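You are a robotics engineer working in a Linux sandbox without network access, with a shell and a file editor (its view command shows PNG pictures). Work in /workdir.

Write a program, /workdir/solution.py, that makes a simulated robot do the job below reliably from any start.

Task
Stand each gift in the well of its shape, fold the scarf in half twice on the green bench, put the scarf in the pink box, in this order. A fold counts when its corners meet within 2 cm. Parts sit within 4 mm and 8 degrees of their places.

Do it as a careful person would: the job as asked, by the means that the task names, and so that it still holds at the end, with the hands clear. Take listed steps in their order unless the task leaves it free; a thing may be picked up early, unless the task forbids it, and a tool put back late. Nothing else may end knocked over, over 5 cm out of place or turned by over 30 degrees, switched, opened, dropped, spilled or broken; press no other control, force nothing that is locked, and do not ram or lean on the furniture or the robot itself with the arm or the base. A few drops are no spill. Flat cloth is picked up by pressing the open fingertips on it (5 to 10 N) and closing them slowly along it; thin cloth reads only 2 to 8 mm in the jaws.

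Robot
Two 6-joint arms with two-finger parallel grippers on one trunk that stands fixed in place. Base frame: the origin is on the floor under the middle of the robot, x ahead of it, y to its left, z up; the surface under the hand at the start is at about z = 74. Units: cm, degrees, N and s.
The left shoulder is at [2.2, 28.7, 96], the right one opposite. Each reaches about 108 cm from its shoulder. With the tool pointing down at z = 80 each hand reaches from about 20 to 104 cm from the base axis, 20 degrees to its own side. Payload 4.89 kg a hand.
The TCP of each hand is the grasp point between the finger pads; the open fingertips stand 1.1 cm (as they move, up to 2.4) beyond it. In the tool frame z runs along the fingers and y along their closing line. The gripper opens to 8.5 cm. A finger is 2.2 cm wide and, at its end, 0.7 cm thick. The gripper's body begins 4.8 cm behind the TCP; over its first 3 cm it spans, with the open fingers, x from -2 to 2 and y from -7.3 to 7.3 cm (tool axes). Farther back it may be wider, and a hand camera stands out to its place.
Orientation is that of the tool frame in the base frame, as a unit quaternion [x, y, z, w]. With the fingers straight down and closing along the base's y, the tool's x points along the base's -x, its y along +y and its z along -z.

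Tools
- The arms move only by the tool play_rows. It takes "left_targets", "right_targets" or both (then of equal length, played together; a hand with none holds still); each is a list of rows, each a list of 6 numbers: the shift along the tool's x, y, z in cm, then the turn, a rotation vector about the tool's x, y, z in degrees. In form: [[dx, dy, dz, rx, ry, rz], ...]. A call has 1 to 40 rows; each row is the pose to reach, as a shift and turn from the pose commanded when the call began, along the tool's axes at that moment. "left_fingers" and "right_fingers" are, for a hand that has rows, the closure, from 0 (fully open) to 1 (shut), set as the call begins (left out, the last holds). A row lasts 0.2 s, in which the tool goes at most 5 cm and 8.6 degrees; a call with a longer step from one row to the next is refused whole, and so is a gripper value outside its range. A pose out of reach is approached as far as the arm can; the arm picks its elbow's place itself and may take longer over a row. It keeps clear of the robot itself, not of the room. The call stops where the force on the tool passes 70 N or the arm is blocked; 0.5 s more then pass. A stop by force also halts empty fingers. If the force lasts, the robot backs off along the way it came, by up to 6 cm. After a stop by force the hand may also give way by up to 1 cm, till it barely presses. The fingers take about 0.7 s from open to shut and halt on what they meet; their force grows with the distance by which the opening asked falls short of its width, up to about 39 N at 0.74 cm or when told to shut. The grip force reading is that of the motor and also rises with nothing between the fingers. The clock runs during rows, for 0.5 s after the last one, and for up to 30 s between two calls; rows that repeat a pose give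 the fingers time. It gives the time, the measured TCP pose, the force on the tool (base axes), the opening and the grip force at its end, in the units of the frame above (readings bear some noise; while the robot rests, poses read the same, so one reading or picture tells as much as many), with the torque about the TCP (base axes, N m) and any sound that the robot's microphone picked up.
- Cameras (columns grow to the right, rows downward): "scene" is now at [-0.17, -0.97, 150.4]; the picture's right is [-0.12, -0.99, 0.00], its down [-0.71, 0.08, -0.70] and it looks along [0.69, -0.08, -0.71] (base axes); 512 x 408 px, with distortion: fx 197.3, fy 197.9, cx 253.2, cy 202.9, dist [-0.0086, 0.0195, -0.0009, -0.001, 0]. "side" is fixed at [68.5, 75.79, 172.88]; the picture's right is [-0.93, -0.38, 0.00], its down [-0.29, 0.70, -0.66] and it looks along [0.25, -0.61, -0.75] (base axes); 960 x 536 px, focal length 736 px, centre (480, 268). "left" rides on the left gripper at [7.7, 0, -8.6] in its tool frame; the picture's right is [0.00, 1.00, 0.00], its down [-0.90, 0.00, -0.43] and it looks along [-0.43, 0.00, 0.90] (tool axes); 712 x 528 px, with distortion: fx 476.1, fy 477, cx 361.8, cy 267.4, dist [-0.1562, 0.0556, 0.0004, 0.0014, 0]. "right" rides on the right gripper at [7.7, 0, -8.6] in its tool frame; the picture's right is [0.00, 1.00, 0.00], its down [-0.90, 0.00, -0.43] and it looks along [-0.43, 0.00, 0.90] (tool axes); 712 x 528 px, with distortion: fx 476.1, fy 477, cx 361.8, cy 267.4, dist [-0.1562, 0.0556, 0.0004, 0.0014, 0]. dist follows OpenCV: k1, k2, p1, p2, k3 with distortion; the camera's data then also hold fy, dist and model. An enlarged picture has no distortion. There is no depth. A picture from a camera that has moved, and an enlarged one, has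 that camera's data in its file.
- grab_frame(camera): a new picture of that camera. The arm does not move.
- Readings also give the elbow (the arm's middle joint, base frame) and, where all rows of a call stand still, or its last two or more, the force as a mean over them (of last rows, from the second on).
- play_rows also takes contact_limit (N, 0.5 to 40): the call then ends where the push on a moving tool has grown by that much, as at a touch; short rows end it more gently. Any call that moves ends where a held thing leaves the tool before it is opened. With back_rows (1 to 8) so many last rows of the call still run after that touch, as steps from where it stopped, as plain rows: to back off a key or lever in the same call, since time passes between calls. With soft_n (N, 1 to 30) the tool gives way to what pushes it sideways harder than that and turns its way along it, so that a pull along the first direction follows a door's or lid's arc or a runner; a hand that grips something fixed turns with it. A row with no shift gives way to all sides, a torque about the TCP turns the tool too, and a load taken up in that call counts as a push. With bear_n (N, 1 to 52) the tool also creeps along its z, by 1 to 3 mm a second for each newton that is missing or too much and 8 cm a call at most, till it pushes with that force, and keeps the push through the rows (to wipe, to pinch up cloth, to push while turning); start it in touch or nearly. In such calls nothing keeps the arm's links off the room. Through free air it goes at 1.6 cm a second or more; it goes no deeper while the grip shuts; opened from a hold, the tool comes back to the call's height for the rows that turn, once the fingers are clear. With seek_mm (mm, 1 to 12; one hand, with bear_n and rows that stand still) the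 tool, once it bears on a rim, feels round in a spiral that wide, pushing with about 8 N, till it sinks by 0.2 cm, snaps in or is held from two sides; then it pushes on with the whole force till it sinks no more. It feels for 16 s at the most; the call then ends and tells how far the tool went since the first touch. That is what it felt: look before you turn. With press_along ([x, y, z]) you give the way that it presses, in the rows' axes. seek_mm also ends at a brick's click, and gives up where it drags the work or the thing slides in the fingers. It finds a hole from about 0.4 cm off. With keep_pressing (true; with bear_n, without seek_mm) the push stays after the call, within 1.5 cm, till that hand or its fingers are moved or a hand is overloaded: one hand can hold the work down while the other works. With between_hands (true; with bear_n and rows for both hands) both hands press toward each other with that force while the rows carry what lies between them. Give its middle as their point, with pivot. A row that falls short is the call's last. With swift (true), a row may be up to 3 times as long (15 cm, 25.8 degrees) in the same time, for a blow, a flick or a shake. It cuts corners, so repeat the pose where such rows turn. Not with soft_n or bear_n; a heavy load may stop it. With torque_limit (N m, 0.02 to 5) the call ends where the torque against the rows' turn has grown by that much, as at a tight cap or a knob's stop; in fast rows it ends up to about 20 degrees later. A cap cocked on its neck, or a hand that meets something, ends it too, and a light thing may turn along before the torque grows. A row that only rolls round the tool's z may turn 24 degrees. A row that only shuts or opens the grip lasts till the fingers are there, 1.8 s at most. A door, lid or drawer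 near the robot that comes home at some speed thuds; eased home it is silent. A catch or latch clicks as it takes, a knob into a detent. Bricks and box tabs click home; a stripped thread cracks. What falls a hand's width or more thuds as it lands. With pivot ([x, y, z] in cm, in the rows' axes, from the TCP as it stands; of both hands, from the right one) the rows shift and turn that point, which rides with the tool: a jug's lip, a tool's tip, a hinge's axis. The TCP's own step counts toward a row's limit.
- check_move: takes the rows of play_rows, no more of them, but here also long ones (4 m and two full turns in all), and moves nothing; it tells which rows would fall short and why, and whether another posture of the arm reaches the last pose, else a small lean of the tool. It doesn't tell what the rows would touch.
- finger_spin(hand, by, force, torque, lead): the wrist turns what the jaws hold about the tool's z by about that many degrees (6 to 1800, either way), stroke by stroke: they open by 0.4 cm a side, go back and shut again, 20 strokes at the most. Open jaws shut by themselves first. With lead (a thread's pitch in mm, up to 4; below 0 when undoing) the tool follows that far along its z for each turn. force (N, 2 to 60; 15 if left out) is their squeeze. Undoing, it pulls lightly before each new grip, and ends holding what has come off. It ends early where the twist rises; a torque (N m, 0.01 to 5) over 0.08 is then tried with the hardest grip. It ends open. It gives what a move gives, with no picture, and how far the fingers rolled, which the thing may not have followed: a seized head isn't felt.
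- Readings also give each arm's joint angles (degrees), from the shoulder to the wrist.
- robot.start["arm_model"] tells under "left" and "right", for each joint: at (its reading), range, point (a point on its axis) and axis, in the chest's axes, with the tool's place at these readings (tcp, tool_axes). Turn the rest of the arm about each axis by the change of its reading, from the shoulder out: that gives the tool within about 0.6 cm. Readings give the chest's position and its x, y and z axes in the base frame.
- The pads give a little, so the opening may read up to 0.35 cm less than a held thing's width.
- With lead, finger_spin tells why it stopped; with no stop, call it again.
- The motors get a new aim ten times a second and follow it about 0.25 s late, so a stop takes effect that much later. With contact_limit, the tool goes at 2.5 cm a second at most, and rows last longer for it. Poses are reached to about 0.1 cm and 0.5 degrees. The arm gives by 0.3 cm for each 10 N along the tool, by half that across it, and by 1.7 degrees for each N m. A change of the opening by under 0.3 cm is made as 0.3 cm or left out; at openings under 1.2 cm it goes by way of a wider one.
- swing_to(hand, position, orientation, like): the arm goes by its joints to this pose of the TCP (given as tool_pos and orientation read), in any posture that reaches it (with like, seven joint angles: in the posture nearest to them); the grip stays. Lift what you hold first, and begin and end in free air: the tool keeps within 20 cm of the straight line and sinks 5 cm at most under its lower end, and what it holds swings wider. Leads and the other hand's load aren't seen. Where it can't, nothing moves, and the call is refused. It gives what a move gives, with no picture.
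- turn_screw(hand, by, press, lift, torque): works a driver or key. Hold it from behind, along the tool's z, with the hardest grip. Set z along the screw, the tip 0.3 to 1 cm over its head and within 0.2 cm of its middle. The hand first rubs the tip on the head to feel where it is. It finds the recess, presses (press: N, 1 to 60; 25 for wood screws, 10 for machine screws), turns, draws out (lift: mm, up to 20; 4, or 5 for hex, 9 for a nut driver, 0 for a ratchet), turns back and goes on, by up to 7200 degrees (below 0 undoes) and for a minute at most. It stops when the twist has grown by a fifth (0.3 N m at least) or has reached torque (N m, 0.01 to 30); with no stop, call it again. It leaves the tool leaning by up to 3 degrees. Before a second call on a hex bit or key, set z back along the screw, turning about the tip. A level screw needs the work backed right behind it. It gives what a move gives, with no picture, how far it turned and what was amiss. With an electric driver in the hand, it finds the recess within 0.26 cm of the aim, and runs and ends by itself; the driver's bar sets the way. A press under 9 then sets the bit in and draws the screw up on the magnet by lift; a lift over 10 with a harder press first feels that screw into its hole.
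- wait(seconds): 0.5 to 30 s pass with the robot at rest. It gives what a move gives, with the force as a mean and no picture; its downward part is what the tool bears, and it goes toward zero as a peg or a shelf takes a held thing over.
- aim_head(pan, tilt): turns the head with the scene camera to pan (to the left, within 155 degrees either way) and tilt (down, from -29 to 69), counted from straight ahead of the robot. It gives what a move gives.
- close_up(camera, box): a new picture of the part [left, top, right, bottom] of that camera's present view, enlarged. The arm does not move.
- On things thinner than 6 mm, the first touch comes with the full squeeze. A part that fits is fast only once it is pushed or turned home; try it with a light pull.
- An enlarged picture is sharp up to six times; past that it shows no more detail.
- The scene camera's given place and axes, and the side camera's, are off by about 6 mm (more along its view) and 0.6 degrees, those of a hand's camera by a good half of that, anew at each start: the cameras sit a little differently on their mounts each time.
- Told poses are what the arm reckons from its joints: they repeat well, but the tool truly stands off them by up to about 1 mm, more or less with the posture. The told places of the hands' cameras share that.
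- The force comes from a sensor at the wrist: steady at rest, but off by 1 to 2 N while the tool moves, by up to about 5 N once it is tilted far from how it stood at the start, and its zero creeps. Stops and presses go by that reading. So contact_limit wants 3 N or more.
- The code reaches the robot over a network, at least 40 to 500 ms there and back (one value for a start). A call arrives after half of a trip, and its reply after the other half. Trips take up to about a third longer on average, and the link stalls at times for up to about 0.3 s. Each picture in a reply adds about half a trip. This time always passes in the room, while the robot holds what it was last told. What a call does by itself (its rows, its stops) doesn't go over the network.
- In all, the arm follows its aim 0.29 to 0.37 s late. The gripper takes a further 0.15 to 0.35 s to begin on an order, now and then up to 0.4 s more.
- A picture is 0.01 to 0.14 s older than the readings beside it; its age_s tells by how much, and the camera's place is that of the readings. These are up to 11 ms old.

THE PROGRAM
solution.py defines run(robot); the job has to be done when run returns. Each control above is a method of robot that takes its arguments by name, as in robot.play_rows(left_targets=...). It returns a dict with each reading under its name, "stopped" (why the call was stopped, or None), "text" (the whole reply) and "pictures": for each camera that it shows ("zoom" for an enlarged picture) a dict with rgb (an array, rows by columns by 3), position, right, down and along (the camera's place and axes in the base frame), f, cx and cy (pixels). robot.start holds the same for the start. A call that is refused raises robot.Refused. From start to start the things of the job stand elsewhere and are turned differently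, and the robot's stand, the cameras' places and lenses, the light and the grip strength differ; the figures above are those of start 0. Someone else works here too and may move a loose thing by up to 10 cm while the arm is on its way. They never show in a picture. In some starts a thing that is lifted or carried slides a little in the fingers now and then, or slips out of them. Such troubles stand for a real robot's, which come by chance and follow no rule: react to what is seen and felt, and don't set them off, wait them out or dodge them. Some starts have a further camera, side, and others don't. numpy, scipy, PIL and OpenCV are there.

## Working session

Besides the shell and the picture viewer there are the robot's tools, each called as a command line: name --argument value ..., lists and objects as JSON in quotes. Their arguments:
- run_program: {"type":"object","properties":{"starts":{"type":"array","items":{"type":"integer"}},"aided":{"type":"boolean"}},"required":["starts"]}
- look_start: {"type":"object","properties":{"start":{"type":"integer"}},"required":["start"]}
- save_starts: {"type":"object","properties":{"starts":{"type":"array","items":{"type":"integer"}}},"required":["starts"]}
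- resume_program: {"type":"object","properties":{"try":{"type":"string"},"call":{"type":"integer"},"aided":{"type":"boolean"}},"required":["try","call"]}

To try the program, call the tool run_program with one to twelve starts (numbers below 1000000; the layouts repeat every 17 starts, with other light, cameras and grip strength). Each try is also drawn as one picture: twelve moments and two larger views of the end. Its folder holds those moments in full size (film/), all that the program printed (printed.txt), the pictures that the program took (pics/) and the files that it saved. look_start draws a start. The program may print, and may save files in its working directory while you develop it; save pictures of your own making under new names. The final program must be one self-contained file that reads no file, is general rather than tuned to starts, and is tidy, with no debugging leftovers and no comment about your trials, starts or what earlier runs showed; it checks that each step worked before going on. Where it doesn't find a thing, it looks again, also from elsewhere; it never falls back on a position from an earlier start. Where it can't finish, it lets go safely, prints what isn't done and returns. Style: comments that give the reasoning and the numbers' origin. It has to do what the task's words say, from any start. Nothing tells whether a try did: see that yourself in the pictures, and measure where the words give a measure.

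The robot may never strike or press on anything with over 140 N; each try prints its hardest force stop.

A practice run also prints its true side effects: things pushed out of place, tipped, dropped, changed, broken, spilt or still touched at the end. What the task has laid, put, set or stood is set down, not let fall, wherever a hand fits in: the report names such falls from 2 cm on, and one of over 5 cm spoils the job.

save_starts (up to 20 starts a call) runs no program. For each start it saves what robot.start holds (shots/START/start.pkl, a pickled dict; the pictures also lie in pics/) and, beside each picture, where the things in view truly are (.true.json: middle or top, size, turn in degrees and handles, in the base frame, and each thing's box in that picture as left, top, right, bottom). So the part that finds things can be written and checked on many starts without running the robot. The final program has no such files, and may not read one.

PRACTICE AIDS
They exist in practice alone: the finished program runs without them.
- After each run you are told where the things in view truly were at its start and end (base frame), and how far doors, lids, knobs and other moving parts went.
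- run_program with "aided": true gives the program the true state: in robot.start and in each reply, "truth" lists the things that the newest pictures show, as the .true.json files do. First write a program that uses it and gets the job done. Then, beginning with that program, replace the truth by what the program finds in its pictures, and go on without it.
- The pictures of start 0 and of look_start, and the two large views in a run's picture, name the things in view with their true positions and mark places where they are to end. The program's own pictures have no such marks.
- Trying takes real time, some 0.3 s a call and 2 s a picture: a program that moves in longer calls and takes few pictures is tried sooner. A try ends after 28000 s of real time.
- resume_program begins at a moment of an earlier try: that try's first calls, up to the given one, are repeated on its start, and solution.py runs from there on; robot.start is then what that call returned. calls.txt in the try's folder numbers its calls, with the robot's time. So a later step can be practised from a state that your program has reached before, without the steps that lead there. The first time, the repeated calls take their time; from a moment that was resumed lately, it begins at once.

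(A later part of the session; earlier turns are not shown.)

run_program --starts '[5001,5002,5003,5004,5005,5006,5007,5008,5009,5010,5011,5012]'

```text
start 5001: the program ran to its end; ended at 554 s after 329 calls; force stops 0; side effects: none; picture: runs/088_start5001/film.png
truly, at the start (base frame, cm): ring box middle [68.6, -27.8, 75.5], turned -161.0 degrees; scent bottle middle [68.8, -18.6, 76.2], turned 99.0 degrees; pill box middle [66.8, -12.3, 75.2], turned 74.0 degrees; lipstick case middle [89.1, -63.3, 77.2], turned -77.0 degrees; scarf ring middle [81.7, -55.9, 75.2], turned 116.0 degrees; brooch box middle [76.6, -67.1, 75.4], turned 72.0 degrees; locket box middle [67.1, -51.1, 75.3], turned -157.0 degrees; scarf middle [91.5, 10.9, 74.1], its own corners [[71.7, 26.4, 74.0], [75.4, -8.6, 74.0], [111.3, -4.9, 74.0], [107.5, 30.4, 74.0]], 100% lying open; green bench top [97.7, -27.5, 74.0], turned -90.0 degrees; pink box top [89.0, -27.5, 74.4], turned -90.0 degrees; ink pad lid middle [40.0, -81.3, 79.4], turned to -0.0 degrees (shut 0.0, open 175.0); ink pad middle [40.0, -81.4, 78.6], turned 180.0 degrees
truly, at the end (base frame, cm): ring box middle [97.7, -42.9, 76.7], turned 179.0 degrees; scent bottle middle [94.9, -48.1, 77.3], turned -90.0 degrees; pill box middle [91.9, -42.8, 76.4], turned 74.0 degrees; lipstick case middle [89.0, -48.3, 78.4], turned -90.0 degrees; scarf ring middle [86.1, -42.8, 76.4], turned 113.0 degrees; brooch box middle [83.2, -48.2, 76.5], turned 150.0 degrees; locket box middle [80.3, -42.8, 76.5], turned -90.0 degrees; scarf middle [89.0, -27.7, 74.9], its own corners [[97.5, -35.9, 74.7], [96.6, -36.2, 75.5], [96.5, -36.7, 75.6], [97.1, -36.5, 74.4]], 25% lying open; green bench top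 [97.7, -27.5, 74.0], turned -90.0 degrees; pink box top [89.0, -27.5, 74.4], turned -90.0 degrees; ink pad lid middle [40.0, -81.3, 79.4], turned to -0.0 degrees (shut 0.0, open 175.0); ink pad middle [40.0, -81.4, 78.6], turned 180.0 degrees; folded teal t-shirt middle [83.6, 52.9, 79.2], turned -91.0 degrees; folded teal t-shirt middle [84.4, 52.3, 77.1], turned -89.0 degrees; folded teal t-shirt middle [84.2, 52.7, 75.0], turned -89.0 degrees
truly, parts that move: ink pad lid turns from 0 (shut) to 175 (open) degrees: -0 at the start, -0 to -0 on the way, -0 at the end

start 5002: the program ran to its end; ended at 523 s after 319 calls; force stops 0; side effects: none; picture: runs/088_start5002/film.png
truly, at the start (base frame, cm): ring box middle [65.6, -23.2, 75.5], turned 67.0 degrees; scent bottle middle [67.1, -36.7, 76.2], turned 130.0 degrees; pill box middle [64.3, -13.7, 75.2], turned -26.0 degrees; lipstick case middle [60.9, -54.0, 77.2], turned 68.0 degrees; scarf ring middle [67.7, -56.6, 75.2], turned -68.0 degrees; brooch box middle [62.6, -47.4, 75.4], turned 69.0 degrees; locket box middle [66.2, -30.0, 75.3], turned -21.0 degrees; scarf middle [84.4, 13.3, 74.1], its own corners [[65.1, 29.4, 74.0], [67.8, -5.7, 74.0], [103.7, -3.0, 74.0], [101.0, 32.4, 74.0]], 100% lying open; green bench top [92.8, -22.5, 74.0], turned -90.0 degrees; pink box top [84.0, -22.5, 74.4], turned -90.0 degrees
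truly, at the end (base frame, cm): ring box middle [92.8, -37.8, 76.7], turned 90.0 degrees; scent bottle middle [89.8, -43.1, 77.3], turned -90.0 degrees; pill box middle [87.0, -37.8, 76.4], turned -26.0 degrees; lipstick case middle [83.9, -43.2, 78.4], turned 90.0 degrees; scarf ring middle [81.2, -37.8, 76.4], turned -67.0 degrees; brooch box middle [78.3, -43.2, 76.5], turned -150.0 degrees; locket box middle [75.3, -37.7, 76.5], turned 92.0 degrees; scarf middle [83.7, -23.0, 74.7], its own corners [[92.1, -31.6, 74.5], [91.7, -31.2, 74.5], [91.4, -31.8, 74.6], [92.0, -32.2, 74.4]], 25% lying open; green bench top [92.8, -22.5, 74.0], turned -90.0 degrees; pink box top [84.0, -22.5, 74.4], turned -90.0 degrees; ink pad lid middle [35.0, -76.3, 79.4], turned to -0.0 degrees (shut 0.0, open 175.0); ink pad middle [35.0, -76.4, 78.6], turned -180.0 degrees; folded teal t-shirt middle [78.6, 58.0, 79.2], turned -91.0 degrees; folded teal t-shirt middle [79.3, 57.4, 77.1], turned -89.0 degrees; folded teal t-shirt middle [79.2, 57.7, 75.0], turned -89.0 degrees
truly, parts that move: ink pad lid turns from 0 (shut) to 175 (open) degrees: -0 at the start, -0 to -0 on the way, -0 at the end

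start 5003: the program ran to its end; ended at 634 s after 321 calls; force stops 0; side effects: none; picture: runs/088_start5003/film.png
truly, at the start (base frame, cm): ring box middle [66.8, -6.8, 75.5], turned -90.0 degrees; scent bottle middle [64.0, 1.1, 76.2], turned 151.0 degrees; pill box middle [63.1, -13.2, 75.2], turned -101.0 degrees; lipstick case middle [73.5, -41.6, 77.2], turned -36.0 degrees; scarf ring middle [59.8, -5.3, 75.2], turned 21.0 degrees; brooch box middle [63.8, -32.4, 75.4], turned 65.0 degrees; locket box middle [66.8, -24.5, 75.3], turned -112.0 degrees; scarf middle [77.8, 24.3, 74.1], its own corners [[57.8, 39.4, 74.0], [62.1, 4.5, 74.0], [97.8, 8.9, 74.0], [93.5, 44.1, 74.0]], 100% lying open; green bench top [92.7, -12.5, 74.0], turned -90.0 degrees; pink box top [84.0, -12.5, 74.4], turned -90.0 degrees; pink box middle [84.0, -18.5, 75.5], turned -90.0 degrees
truly, at the end (base frame, cm): ring box middle [92.7, -27.8, 76.7], turned -90.0 degrees; scent bottle middle [89.8, -33.2, 77.3], turned -90.0 degrees; pill box middle [86.8, -27.9, 76.4], turned -101.0 degrees; lipstick case middle [84.0, -33.2, 78.4], turned 0.0 degrees; scarf ring middle [81.1, -27.8, 76.4], turned 22.0 degrees; brooch box middle [78.1, -33.2, 76.5], turned 150.0 degrees; locket box middle [75.3, -27.8, 76.5], turned -90.0 degrees; scarf middle [83.6, -12.9, 74.9], its own corners [[91.4, -21.4, 74.5], [91.6, -21.2, 74.5], [91.0, -22.0, 74.6], [91.3, -21.9, 74.4]], 25% lying open; green bench top [92.7, -12.5, 74.0], turned -90.0 degrees; pink box top [84.0, -12.5, 74.4], turned -90.0 degrees; ink pad lid middle [35.0, -66.3, 79.4], turned to -0.0 degrees (shut 0.0, open 175.0); ink pad middle [35.0, -66.4, 78.6], turned 180.0 degrees; folded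 teal t-shirt middle [78.6, 67.9, 79.2], turned -91.0 degrees; lot card middle [17.0, -67.0, 78.0], turned -176.0 degrees; folded teal t-shirt middle [79.4, 67.3, 77.1], turned -89.0 degrees; rubber stamp middle [37.0, -85.0, 81.9], turned -170.0 degrees
truly, parts that move: ink pad lid turns from 0 (shut) to 175 (open) degrees: -0 at the start, -0 to -0 on the way, -0 at the end

start 5004: the program ran to its end; ended at 601 s after 333 calls; force stops 0; side effects: none; picture: runs/088_start5004/film.png
truly, at the start (base frame, cm): ring box middle [65.3, -10.7, 75.5], turned 174.0 degrees; scent bottle middle [70.2, -31.9, 76.2], turned -101.0 degrees; pill box middle [67.3, 0.8, 75.2], turned -22.0 degrees; lipstick case middle [85.9, -52.0, 77.2], turned -56.0 degrees; scarf ring middle [71.1, -17.8, 75.2], turned -174.0 degrees; brooch box middle [69.2, -24.6, 75.4], turned -159.0 degrees; locket box middle [71.6, -12.8, 75.3], turned 158.0 degrees; scarf middle [90.9, 19.1, 74.1], its own corners [[72.3, 35.9, 74.0], [73.5, 0.8, 74.0], [109.5, 2.0, 74.0], [108.3, 37.4, 74.0]], 100% lying open; green bench top [97.7, -17.5, 74.0], turned -90.0 degrees; pink box top [89.0, -17.5, 74.4], turned -90.0 degrees; pink box middle [89.0, -23.5, 75.5], turned -90.0 degrees
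truly, at the end (base frame, cm): ring box middle [97.8, -32.9, 76.7], turned -180.0 degrees; scent bottle middle [94.8, -38.3, 77.3], turned -90.0 degrees; pill box middle [91.9, -32.8, 76.4], turned -22.0 degrees; lipstick case middle [89.0, -38.2, 78.4], turned -90.0 degrees; scarf ring middle [86.1, -32.8, 76.4], turned 157.0 degrees; brooch box middle [83.2, -38.2, 76.5], turned -90.0 degrees; locket box middle [80.2, -32.8, 76.5], turned -91.0 degrees; scarf middle [88.9, -18.0, 74.8], its own corners [[97.0, -26.3, 74.5], [96.8, -26.4, 74.5], [96.7, -27.2, 74.5], [96.5, -26.9, 74.4]], 24% lying open; green bench top [97.7, -17.5, 74.0], turned -90.0 degrees; pink box top [89.0, -17.5, 74.4], turned -90.0 degrees; ink pad lid middle [40.0, -71.3, 79.4], turned to -0.0 degrees (shut 0.0, open 175.0); ink pad middle [40.0, -71.4, 78.6], turned 180.0 degrees; lot card middle [22.0, -72.0, 78.0], turned -176.0 degrees; folded teal t-shirt middle [83.6, 62.9, 79.2], turned -91.0 degrees
truly, parts that move: ink pad lid turns from 0 (shut) to 175 (open) degrees: -0 at the start, -0 to -0 on the way, -0 at the end

start 5005: the program ran to its end; ended at 3451 s after 2673 calls; force stops 0; side effects: gs lipstick case on the floor; picture: runs/088_start5005/film.png
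truly, at the start (base frame, cm): ring box middle [60.8, -14.6, 75.5], turned -74.0 degrees; scent bottle middle [64.6, -46.4, 76.2], turned 46.0 degrees; pill box middle [64.0, -3.5, 75.2], turned 1.0 degrees; lipstick case middle [75.6, -52.6, 77.2], turned -64.0 degrees; scarf ring middle [66.5, -15.7, 75.2], turned 20.0 degrees; brooch box middle [81.5, -49.6, 75.4], turned -109.0 degrees; locket box middle [59.4, -30.5, 75.3], turned 130.0 degrees; scarf middle [85.1, 19.9, 74.1], its own corners [[66.5, 36.7, 74.0], [67.7, 1.6, 74.0], [103.7, 2.8, 74.0], [102.5, 38.2, 74.0]], 100% lying open; green bench top [92.7, -17.5, 74.0], turned -90.0 degrees; pink box top [84.0, -17.5, 74.4], turned -90.0 degrees; pink box middle [84.0, -23.5, 75.5], turned -90.0 degrees
truly, at the end (base frame, cm): ring box middle [71.2, -50.5, 76.7], turned -132.0 degrees; scent bottle middle [59.2, -48.9, 78.3], turned 47.0 degrees; pill box middle [66.8, -46.6, 76.4], turned -40.0 degrees; lipstick case middle [-36.9, -45.5, 1.0], turned 24.0 degrees; scarf ring middle [62.6, -42.7, 76.4], turned -20.0 degrees; brooch box middle [56.8, -44.7, 76.5], turned 48.0 degrees; locket box middle [58.2, -38.9, 76.5], turned -134.0 degrees; scarf middle [85.1, 19.9, 74.1], its own corners [[66.5, 36.7, 74.0], [67.7, 1.6, 74.0], [103.7, 2.8, 74.0], [102.5, 38.2, 74.0]], 100% lying open; green bench top [92.7, -17.5, 74.0], turned -90.0 degrees; pink box top [74.9, -33.3, 74.4], turned -132.0 degrees; pink box middle [70.9, -37.8, 75.5], turned -132.0 degrees; ink pad lid middle [35.0, -71.3, 79.4], turned to -0.0 degrees (shut 0.0, open 175.0); ink pad middle [35.0, -71.4, 78.6], turned 180.0 degrees; folded teal t-shirt middle [78.6, 62.9, 79.2], turned -91.0 degrees; folded teal t-shirt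 middle [79.4, 62.3, 77.1], turned -89.0 degrees; folded teal t-shirt middle [79.2, 62.7, 75.0], turned -89.0 degrees
truly, parts that move: ink pad lid turns from 0 (shut) to 175 (open) degrees: -0 at the start, -0 to -0 on the way, -0 at the end; top cabinet drawer slides from 0 (shut) to 400 (open) mm: 0 at the start, 0 to 0 on the way, 0 at the end
 the lipstick case is lost.
Trying again, as the lipstick case is not where it was seen.
Trying again, as the lipstick case is lost.
Trying again, as the lipstick case is not where it was seen.
Trying again, as the lipstick case is lost.
Trying again, as the lipstick case is not where it was seen.
Trying again, as the lipstick case is lost.
Trying again, as the lipstick case is not where it was seen.
Trying again, as the lipstick case is lost.
Trying again, as the lipstick case is not where it was seen.
Trying again, as the lipstick case is lost.
Trying again, as the lipstick case is not where it was seen.
Trying again, as the lipstick case is lost.
Trying again, as the lipstick case is not where it was seen.
Trying again, as the lipstick case is lost.
Trying again, as the lipstick case is not where it was seen.
Trying again, as the lipstick case is lost.
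Trying again, as the lipstick case is not where it was seen.
Trying again, as the lipstick case is lost.
Trying again, as the lipstick case is not where it was seen.
Trying again, as the lipstick case is lost.
Trying again, as the lipstick case is not where it was seen.
Trying again, as the lipstick case is lost.
Trying again, as the lipstick case is not where it was seen.
Trying again, as the lipstick case is lost.
Trying again, as the lipstick case is not where it was seen.
Trying again, as the lipstick case is lost.
Trying again, as the lipstick case is not where it was seen.
Trying again, as the lipstick case is lost.
Trying again, as the lipstick case is not where it was seen.
Trying again, as the lipstick case is lost.
Trying again, as the lipstick case is not where it was seen.
Trying again, as the lipstick case is lost.
Trying again, as the lipstick case is not where it was seen.
Trying again, as the lipstick case is lost.
Trying again, as the lipstick case is not where it was seen.
Trying again, as the lipstick case is lost.
Trying again, as the lipstick case is not where it was seen.
Trying again, as the lipstick case is lost.
Trying again, as the lipstick case is not where it was seen.
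Trying again, as the lipstick case is lost.
Trying again, as the lipstick case is not where it was seen.
Trying again, as the lipstick case is lost.
Trying again, as the lipstick case is not where it was seen.
Trying again, as the lipstick case is lost.
Not done: standing the gifts in their wells, the first fold, the second fold, putting the scarf in the box. Reason: not in its well: scent bottle, lipstick case.

start 5006: the program ran to its end; ended at 628 s after 398 calls; force stops 0; side effects: none; picture: runs/088_start5006/film.png
truly, at the start (base frame, cm): ring box middle [60.8, -26.5, 75.5], turned -117.0 degrees; scent bottle middle [66.5, -27.3, 76.2], turned -60.0 degrees; pill box middle [68.7, -19.9, 75.2], turned -176.0 degrees; lipstick case middle [66.9, -61.2, 77.2], turned 118.0 degrees; scarf ring middle [68.2, -46.7, 75.2], turned -15.0 degrees; brooch box middle [61.6, -49.8, 75.4], turned 92.0 degrees; locket box middle [63.2, -39.5, 75.3], turned -157.0 degrees; scarf middle [84.9, 6.7, 74.1], its own corners [[64.2, 20.9, 74.0], [70.1, -13.7, 74.0], [105.6, -7.8, 74.0], [99.7, 27.2, 74.0]], 100% lying open; green bench top [92.8, -32.5, 74.0], turned -90.0 degrees; pink box top [84.0, -32.5, 74.4], turned -90.0 degrees; pink box middle [84.0, -38.5, 75.5], turned -90.0 degrees
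truly, at the end (base frame, cm): ring box middle [92.7, -47.8, 76.7], turned -90.0 degrees; scent bottle middle [89.8, -53.3, 77.3], turned -90.0 degrees; pill box middle [86.9, -47.9, 76.4], turned -176.0 degrees; lipstick case middle [84.0, -53.2, 78.4], turned -180.0 degrees; scarf ring middle [81.1, -47.9, 76.4], turned -22.0 degrees; brooch box middle [78.2, -53.3, 76.5], turned 31.0 degrees; locket box middle [75.3, -47.9, 76.5], turned 89.0 degrees; scarf middle [83.8, -33.1, 74.8], its own corners [[92.1, -41.8, 74.4], [91.8, -41.2, 74.5], [91.3, -42.2, 74.8], [92.0, -42.2, 74.4]], 25% lying open; green bench top [92.8, -32.5, 74.0], turned -90.0 degrees; pink box top [84.0, -32.5, 74.4], turned -90.0 degrees; folded teal t-shirt middle [78.6, 48.0, 79.2], turned -91.0 degrees; folded teal t-shirt middle [79.3, 47.4, 77.1], turned -89.0 degrees; folded teal t-shirt middle [79.2, 47.7, 75.0], turned -89.0 degrees
truly, parts that move: ink pad lid turns from 0 (shut) to 175 (open) degrees: -0 at the start, -0 to -0 on the way, -0 at the end
Trying again, as a move was stopped: stopped in row 28 (right hand): the held thing left the tool; the commanded pose is now the measured one.

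start 5007: the program ran to its end; ended at 667 s after 425 calls; force stops 0; side effects: none; picture: runs/088_start5007/film.png
truly, at the start (base frame, cm): ring box middle [64.4, -18.1, 75.5], turned 174.0 degrees; scent bottle middle [62.9, -38.3, 76.2], turned -13.0 degrees; pill box middle [60.9, -6.5, 75.2], turned 173.0 degrees; lipstick case middle [61.5, -26.1, 77.2], turned 100.0 degrees; scarf ring middle [65.7, -13.0, 75.2], turned 19.0 degrees; brooch box middle [74.0, -57.5, 75.4], turned -96.0 degrees; locket box middle [67.9, -24.7, 75.3], turned -169.0 degrees; scarf middle [85.7, 11.8, 74.1], its own corners [[65.5, 26.7, 74.0], [70.2, -8.1, 74.0], [105.9, -3.4, 74.0], [101.2, 31.7, 74.0]], 100% lying open; green bench top [92.7, -22.5, 74.0], turned -90.0 degrees; pink box top [84.0, -22.5, 74.4], turned -90.0 degrees; pink box middle [84.0, -28.5, 75.5], turned -90.0 degrees
truly, at the end (base frame, cm): ring box middle [92.8, -37.8, 76.7], turned 180.0 degrees; scent bottle middle [89.8, -43.4, 77.3], turned -90.0 degrees; pill box middle [86.9, -37.9, 76.4], turned 173.0 degrees; lipstick case middle [83.9, -43.3, 78.4], turned 90.0 degrees; scarf ring middle [81.1, -38.0, 76.4], turned 23.0 degrees; brooch box middle [78.2, -43.2, 76.5], turned 150.0 degrees; locket box middle [75.3, -37.8, 76.5], turned 91.0 degrees; scarf middle [83.6, -23.4, 74.8], its own corners [[92.0, -32.0, 74.4], [91.9, -31.6, 74.5], [91.7, -32.0, 74.6], [91.8, -32.4, 74.4]], 25% lying open; green bench top [92.7, -22.5, 74.0], turned -90.0 degrees; pink box top [84.0, -22.6, 74.4], turned -90.0 degrees; ink pad lid middle [35.0, -76.3, 79.4], turned to -0.0 degrees (shut 0.0, open 175.0); ink pad middle [35.0, -76.4, 78.6], turned 180.0 degrees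; folded teal t-shirt middle [78.6, 57.9, 79.2], turned -91.0 degrees; folded teal t-shirt middle [79.4, 57.3, 77.1], turned -89.0 degrees; folded teal t-shirt middle [79.2, 57.7, 75.0], turned -89.0 degrees
truly, parts that move: ink pad lid turns from 0 (shut) to 175 (open) degrees: -0 at the start, -0 to -0 on the way, -0 at the end
Trying again, as a move was stopped: stopped in row 18 (right hand): the held thing left the tool; the commanded pose is now the measured one.
Trying again, as a move was stopped: stopped in row 5 (right hand): the held thing left the tool; the commanded pose is now the measured one.

start 5008: the program ran to its end; ended at 540 s after 332 calls; force stops 0; side effects: none; picture: runs/088_start5008/film.png
truly, at the start (base frame, cm): ring box middle [61.2, -0.5, 75.5], turned 143.0 degrees; scent bottle middle [61.1, -33.9, 76.2], turned -116.0 degrees; pill box middle [64.8, -16.1, 75.2], turned -84.0 degrees; lipstick case middle [84.1, -49.4, 77.2], turned -84.0 degrees; scarf ring middle [65.1, -22.4, 75.2], turned -97.0 degrees; brooch box middle [73.0, -52.2, 75.4], turned -157.0 degrees; locket box middle [67.2, -31.1, 75.3], turned -58.0 degrees; scarf middle [85.4, 20.4, 74.1], its own corners [[65.2, 35.3, 74.0], [69.9, 0.5, 74.0], [105.6, 5.2, 74.0], [100.9, 40.3, 74.0]], 100% lying open; green bench top [92.7, -17.5, 74.0], turned -90.0 degrees; pink box top [84.0, -17.5, 74.4], turned -90.0 degrees; pink box middle [84.0, -23.5, 75.5], turned -90.0 degrees
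truly, at the end (base frame, cm): ring box middle [92.7, -32.9, 76.7], turned -179.0 degrees; scent bottle middle [89.8, -38.4, 77.3], turned 90.0 degrees; pill box middle [86.8, -32.9, 76.4], turned -83.0 degrees; lipstick case middle [84.0, -38.3, 78.4], turned -90.0 degrees; scarf ring middle [81.1, -32.9, 76.4], turned -98.0 degrees; brooch box middle [78.2, -38.4, 76.5], turned 90.0 degrees; locket box middle [75.2, -32.9, 76.5], turned -91.0 degrees; scarf middle [83.4, -17.8, 74.9], its own corners [[92.0, -26.2, 74.5], [90.7, -26.3, 74.5], [90.5, -26.8, 75.5], [91.4, -26.9, 74.4]], 26% lying open; green bench top [92.7, -17.5, 74.0], turned -90.0 degrees; pink box top [83.9, -17.6, 74.4], turned -90.0 degrees; ink pad lid middle [35.0, -71.3, 79.4], turned to -0.0 degrees (shut 0.0, open 175.0); ink pad middle [35.0, -71.4, 78.6], turned 180.0 degrees; folded teal t-shirt middle [78.6, 62.9, 79.2], turned -91.0 degrees; folded teal t-shirt middle [79.4, 62.3, 77.1], turned -89.0 degrees; folded teal t-shirt middle [79.2, 62.7, 75.0], turned -89.0 degrees
truly, parts that move: ink pad lid turns from 0 (shut) to 175 (open) degrees: -0 at the start, -0 to -0 on the way, -0 at the end

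start 5009: the program ran to its end; ended at 545 s after 319 calls; force stops 0; side effects: none; picture: runs/088_start5009/film.png
truly, at the start (base frame, cm): ring box middle [68.0, -0.1, 75.5], turned 142.0 degrees; scent bottle middle [61.1, -19.2, 76.2], turned -167.0 degrees; pill box middle [61.9, 0.2, 75.2], turned 5.0 degrees; lipstick case middle [65.5, -32.1, 77.2], turned 15.0 degrees; scarf ring middle [63.2, -12.4, 75.2], turned 40.0 degrees; brooch box middle [63.7, -26.6, 75.4], turned 39.0 degrees; locket box middle [69.8, -51.5, 75.3], turned -26.0 degrees; scarf middle [80.5, 26.1, 74.1], its own corners [[61.0, 41.8, 74.0], [64.2, 6.8, 74.0], [100.0, 10.1, 74.0], [96.8, 45.4, 74.0]], 100% lying open; green bench top [92.7, -12.5, 74.0], turned -90.0 degrees; pink box top [84.0, -12.5, 74.4], turned -90.0 degrees; pink box middle [84.0, -18.5, 75.5], turned -90.0 degrees
truly, at the end (base frame, cm): ring box middle [92.7, -27.7, 76.7], turned -180.0 degrees; scent bottle middle [89.7, -33.4, 77.3], turned 90.0 degrees; pill box middle [86.9, -27.8, 76.4], turned 5.0 degrees; lipstick case middle [83.9, -33.2, 78.4], turned 0.0 degrees; scarf ring middle [81.1, -27.8, 76.4], turned 40.0 degrees; brooch box middle [78.1, -33.3, 76.5], turned -30.0 degrees; locket box middle [75.2, -27.8, 76.5], turned -87.0 degrees; scarf middle [83.9, -12.9, 74.9], its own corners [[92.2, -21.2, 74.4], [91.8, -21.1, 74.5], [91.8, -21.7, 74.6], [92.1, -22.0, 74.4]], 25% lying open; green bench top [92.7, -12.5, 74.0], turned -90.0 degrees; pink box top [84.0, -12.5, 74.4], turned -90.0 degrees; ink pad lid middle [35.0, -66.3, 79.4], turned to -0.0 degrees (shut 0.0, open 175.0); ink pad middle [35.0, -66.4, 78.6], turned 180.0 degrees; folded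 teal t-shirt middle [78.6, 67.9, 79.2], turned -91.0 degrees; lot card middle [17.0, -67.0, 78.0], turned -176.0 degrees; folded teal t-shirt middle [79.4, 67.3, 77.1], turned -89.0 degrees; rubber stamp middle [37.0, -85.0, 81.9], turned -170.0 degrees
truly, parts that move: ink pad lid turns from 0 (shut) to 175 (open) degrees: -0 at the start, -0 to -0 on the way, -0 at the end

start 5010: the program ran to its end; ended at 689 s after 375 calls; force stops 0; side effects: none; picture: runs/088_start5010/film.png
truly, at the start (base frame, cm): ring box middle [63.5, -5.1, 75.5], turned -117.0 degrees; scent bottle middle [68.3, -48.6, 76.2], turned -6.0 degrees; pill box middle [65.2, -13.2, 75.2], turned -168.0 degrees; lipstick case middle [63.9, -27.8, 77.2], turned 112.0 degrees; scarf ring middle [66.2, -34.0, 75.2], turned -141.0 degrees; brooch box middle [68.8, -41.1, 75.4], turned -50.0 degrees; locket box middle [63.7, -20.9, 75.3], turned 127.0 degrees; scarf middle [88.9, 22.8, 74.1], its own corners [[69.7, 39.0, 74.0], [72.1, 3.9, 74.0], [108.1, 6.4, 74.0], [105.6, 41.7, 74.0]], 100% lying open; green bench top [92.7, -12.5, 74.0], turned -90.0 degrees; pink box top [84.0, -12.5, 74.4], turned -90.0 degrees
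truly, at the end (base frame, cm): ring box middle [92.7, -27.8, 76.7], turned -91.0 degrees; scent bottle middle [89.7, -33.2, 77.3], turned 89.0 degrees; pill box middle [86.9, -27.8, 76.4], turned -105.0 degrees; lipstick case middle [83.9, -33.2, 78.4], turned 90.0 degrees; scarf ring middle [81.1, -27.7, 76.4], turned -125.0 degrees; brooch box middle [78.2, -33.1, 76.5], turned 30.0 degrees; locket box middle [75.3, -27.7, 76.5], turned -89.0 degrees; scarf middle [83.8, -12.8, 74.8], its own corners [[91.9, -21.6, 74.4], [91.9, -21.2, 74.5], [91.3, -22.1, 74.5], [91.8, -22.0, 74.4]], 25% lying open; green bench top [92.7, -12.5, 74.0], turned -90.0 degrees; pink box top [84.0, -12.5, 74.4], turned -90.0 degrees; ink pad lid middle [35.0, -66.3, 79.4], turned to -0.0 degrees (shut 0.0, open 175.0); ink pad middle [35.0, -66.4, 78.6], turned -180.0 degrees; folded teal t-shirt middle [78.6, 68.0, 79.2], turned -91.0 degrees; lot card middle [17.0, -67.0, 78.0], turned -176.0 degrees; rubber stamp middle [37.0, -85.0, 81.9], turned -170.0 degrees; folded teal t-shirt middle [79.3, 67.4, 77.1], turned -89.0 degrees
truly, parts that move: ink pad lid turns from 0 (shut) to 175 (open) degrees: -0 at the start, -0 to -0 on the way, -0 at the end
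Trying again, as a move was stopped: stopped in row 26 (right hand): the held thing left the tool; the commanded pose is now the measured one.

start 5011: the program ran to its end; ended at 519 s after 329 calls; force stops 0; side effects: none; picture: runs/088_start5011/film.png
truly, at the start (base frame, cm): ring box middle [67.2, -45.0, 75.5], turned -27.0 degrees; scent bottle middle [73.4, -59.9, 76.2], turned -32.0 degrees; pill box middle [65.5, -15.7, 75.2], turned 32.0 degrees; lipstick case middle [60.2, -32.7, 77.2], turned -7.0 degrees; scarf ring middle [62.7, -39.3, 75.2], turned -160.0 degrees; brooch box middle [62.3, -26.0, 75.4], turned 172.0 degrees; locket box middle [63.4, -52.0, 75.3], turned 47.0 degrees; scarf middle [86.5, 9.7, 74.1], its own corners [[67.0, 25.5, 74.0], [70.1, -9.5, 74.0], [106.0, -6.4, 74.0], [102.8, 29.0, 74.0]], 100% lying open; green bench top [92.8, -27.5, 74.0], turned -90.0 degrees; pink box top [84.0, -27.5, 74.4], turned -90.0 degrees; ink pad lid middle [35.0, -81.3, 79.4], turned to -0.0 degrees (shut 0.0, open 175.0); ink pad middle [35.0, -81.4, 78.6], turned -180.0 degrees
truly, at the end (base frame, cm): ring box middle [92.8, -42.7, 76.7], turned 0.0 degrees; scent bottle middle [89.8, -48.2, 77.3], turned -90.0 degrees; pill box middle [86.9, -42.7, 76.4], turned 32.0 degrees; lipstick case middle [84.0, -48.2, 78.4], turned 0.0 degrees; scarf ring middle [81.1, -42.8, 76.4], turned -145.0 degrees; brooch box middle [78.2, -48.2, 76.5], turned 29.0 degrees; locket box middle [75.3, -42.7, 76.5], turned -88.0 degrees; scarf middle [83.7, -27.9, 74.8], its own corners [[92.4, -36.1, 74.5], [91.4, -36.3, 74.5], [91.5, -36.7, 74.6], [91.8, -36.9, 74.4]], 25% lying open; green bench top [92.8, -27.5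, 74.0], turned -90.0 degrees; pink box top [84.0, -27.5, 74.4], turned -90.0 degrees; folded teal t-shirt middle [78.6, 53.0, 79.2], turned -91.0 degrees; folded teal t-shirt middle [79.3, 52.4, 77.1], turned -89.0 degrees; folded teal t-shirt middle [79.2, 52.7, 75.0], turned -89.0 degrees; ink pad lid middle [35.0, -81.3, 79.4], turned to -0.0 degrees (shut 0.0, open 175.0); ink pad middle [35.0, -81.4, 78.6], turned -180.0 degrees
truly, parts that move: ink pad lid turns from 0 (shut) to 175 (open) degrees: -0 at the start, -0 to -0 on the way, -0 at the end

start 5012: the program ran to its end; ended at 580 s after 368 calls; force stops 0; side effects: none; picture: runs/088_start5012/film.png
truly, at the start (base frame, cm): ring box middle [60.8, -12.2, 75.5], turned 25.0 degrees; scent bottle middle [82.4, -55.9, 76.2], turned 169.0 degrees; pill box middle [66.6, -23.3, 75.2], turned 75.0 degrees; lipstick case middle [74.9, -59.8, 77.2], turned 165.0 degrees; scarf ring middle [59.7, -25.1, 75.2], turned 175.0 degrees; brooch box middle [63.1, -54.7, 75.4], turned 46.0 degrees; locket box middle [63.0, -40.5, 75.3], turned 49.0 degrees; scarf middle [87.9, 9.3, 74.1], its own corners [[70.7, 27.6, 74.0], [69.0, -7.5, 74.0], [105.0, -9.3, 74.0], [106.7, 26.1, 74.0]], 100% lying open; green bench top [92.7, -27.5, 74.0], turned -90.0 degrees; pink box top [84.0, -27.5, 74.4], turned -90.0 degrees; pink box middle [84.0, -33.5, 75.5], turned -90.0 degrees
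truly, at the end (base frame, cm): ring box middle [92.7, -42.8, 76.7], turned 0.0 degrees; scent bottle middle [89.8, -48.3, 77.3], turned 91.0 degrees; pill box middle [86.9, -42.9, 76.4], turned 71.0 degrees; lipstick case middle [84.0, -48.3, 78.4], turned 179.0 degrees; scarf ring middle [81.1, -42.9, 76.4], turned 175.0 degrees; brooch box middle [78.3, -48.2, 76.5], turned -30.0 degrees; locket box middle [75.3, -42.9, 76.5], turned -90.0 degrees; scarf middle [83.6, -28.1, 74.8], its own corners [[91.1, -36.8, 74.5], [91.7, -36.6, 74.5], [91.3, -37.3, 74.5], [90.9, -37.4, 74.4]], 25% lying open; green bench top [92.7, -27.5, 74.0], turned -90.0 degrees; pink box top [84.0, -27.5, 74.4], turned -90.0 degrees; folded teal t-shirt middle [78.6, 52.9, 79.2], turned -91.0 degrees; folded teal t-shirt middle [79.4, 52.3, 77.1], turned -89.0 degrees; folded teal t-shirt middle [79.2, 52.7, 75.0], turned -89.0 degrees; ink pad lid middle [35.0, -81.3, 79.4], turned to -0.0 degrees (shut 0.0, open 175.0); ink pad middle [35.0, -81.4, 78.6], turned 180.0 degrees
truly, parts that move: ink pad lid turns from 0 (shut) to 175 (open) degrees: -0 at the start, -0 to -0 on the way, -0 at the end
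Trying again, as the jaws do not read the width of the pill box.
```

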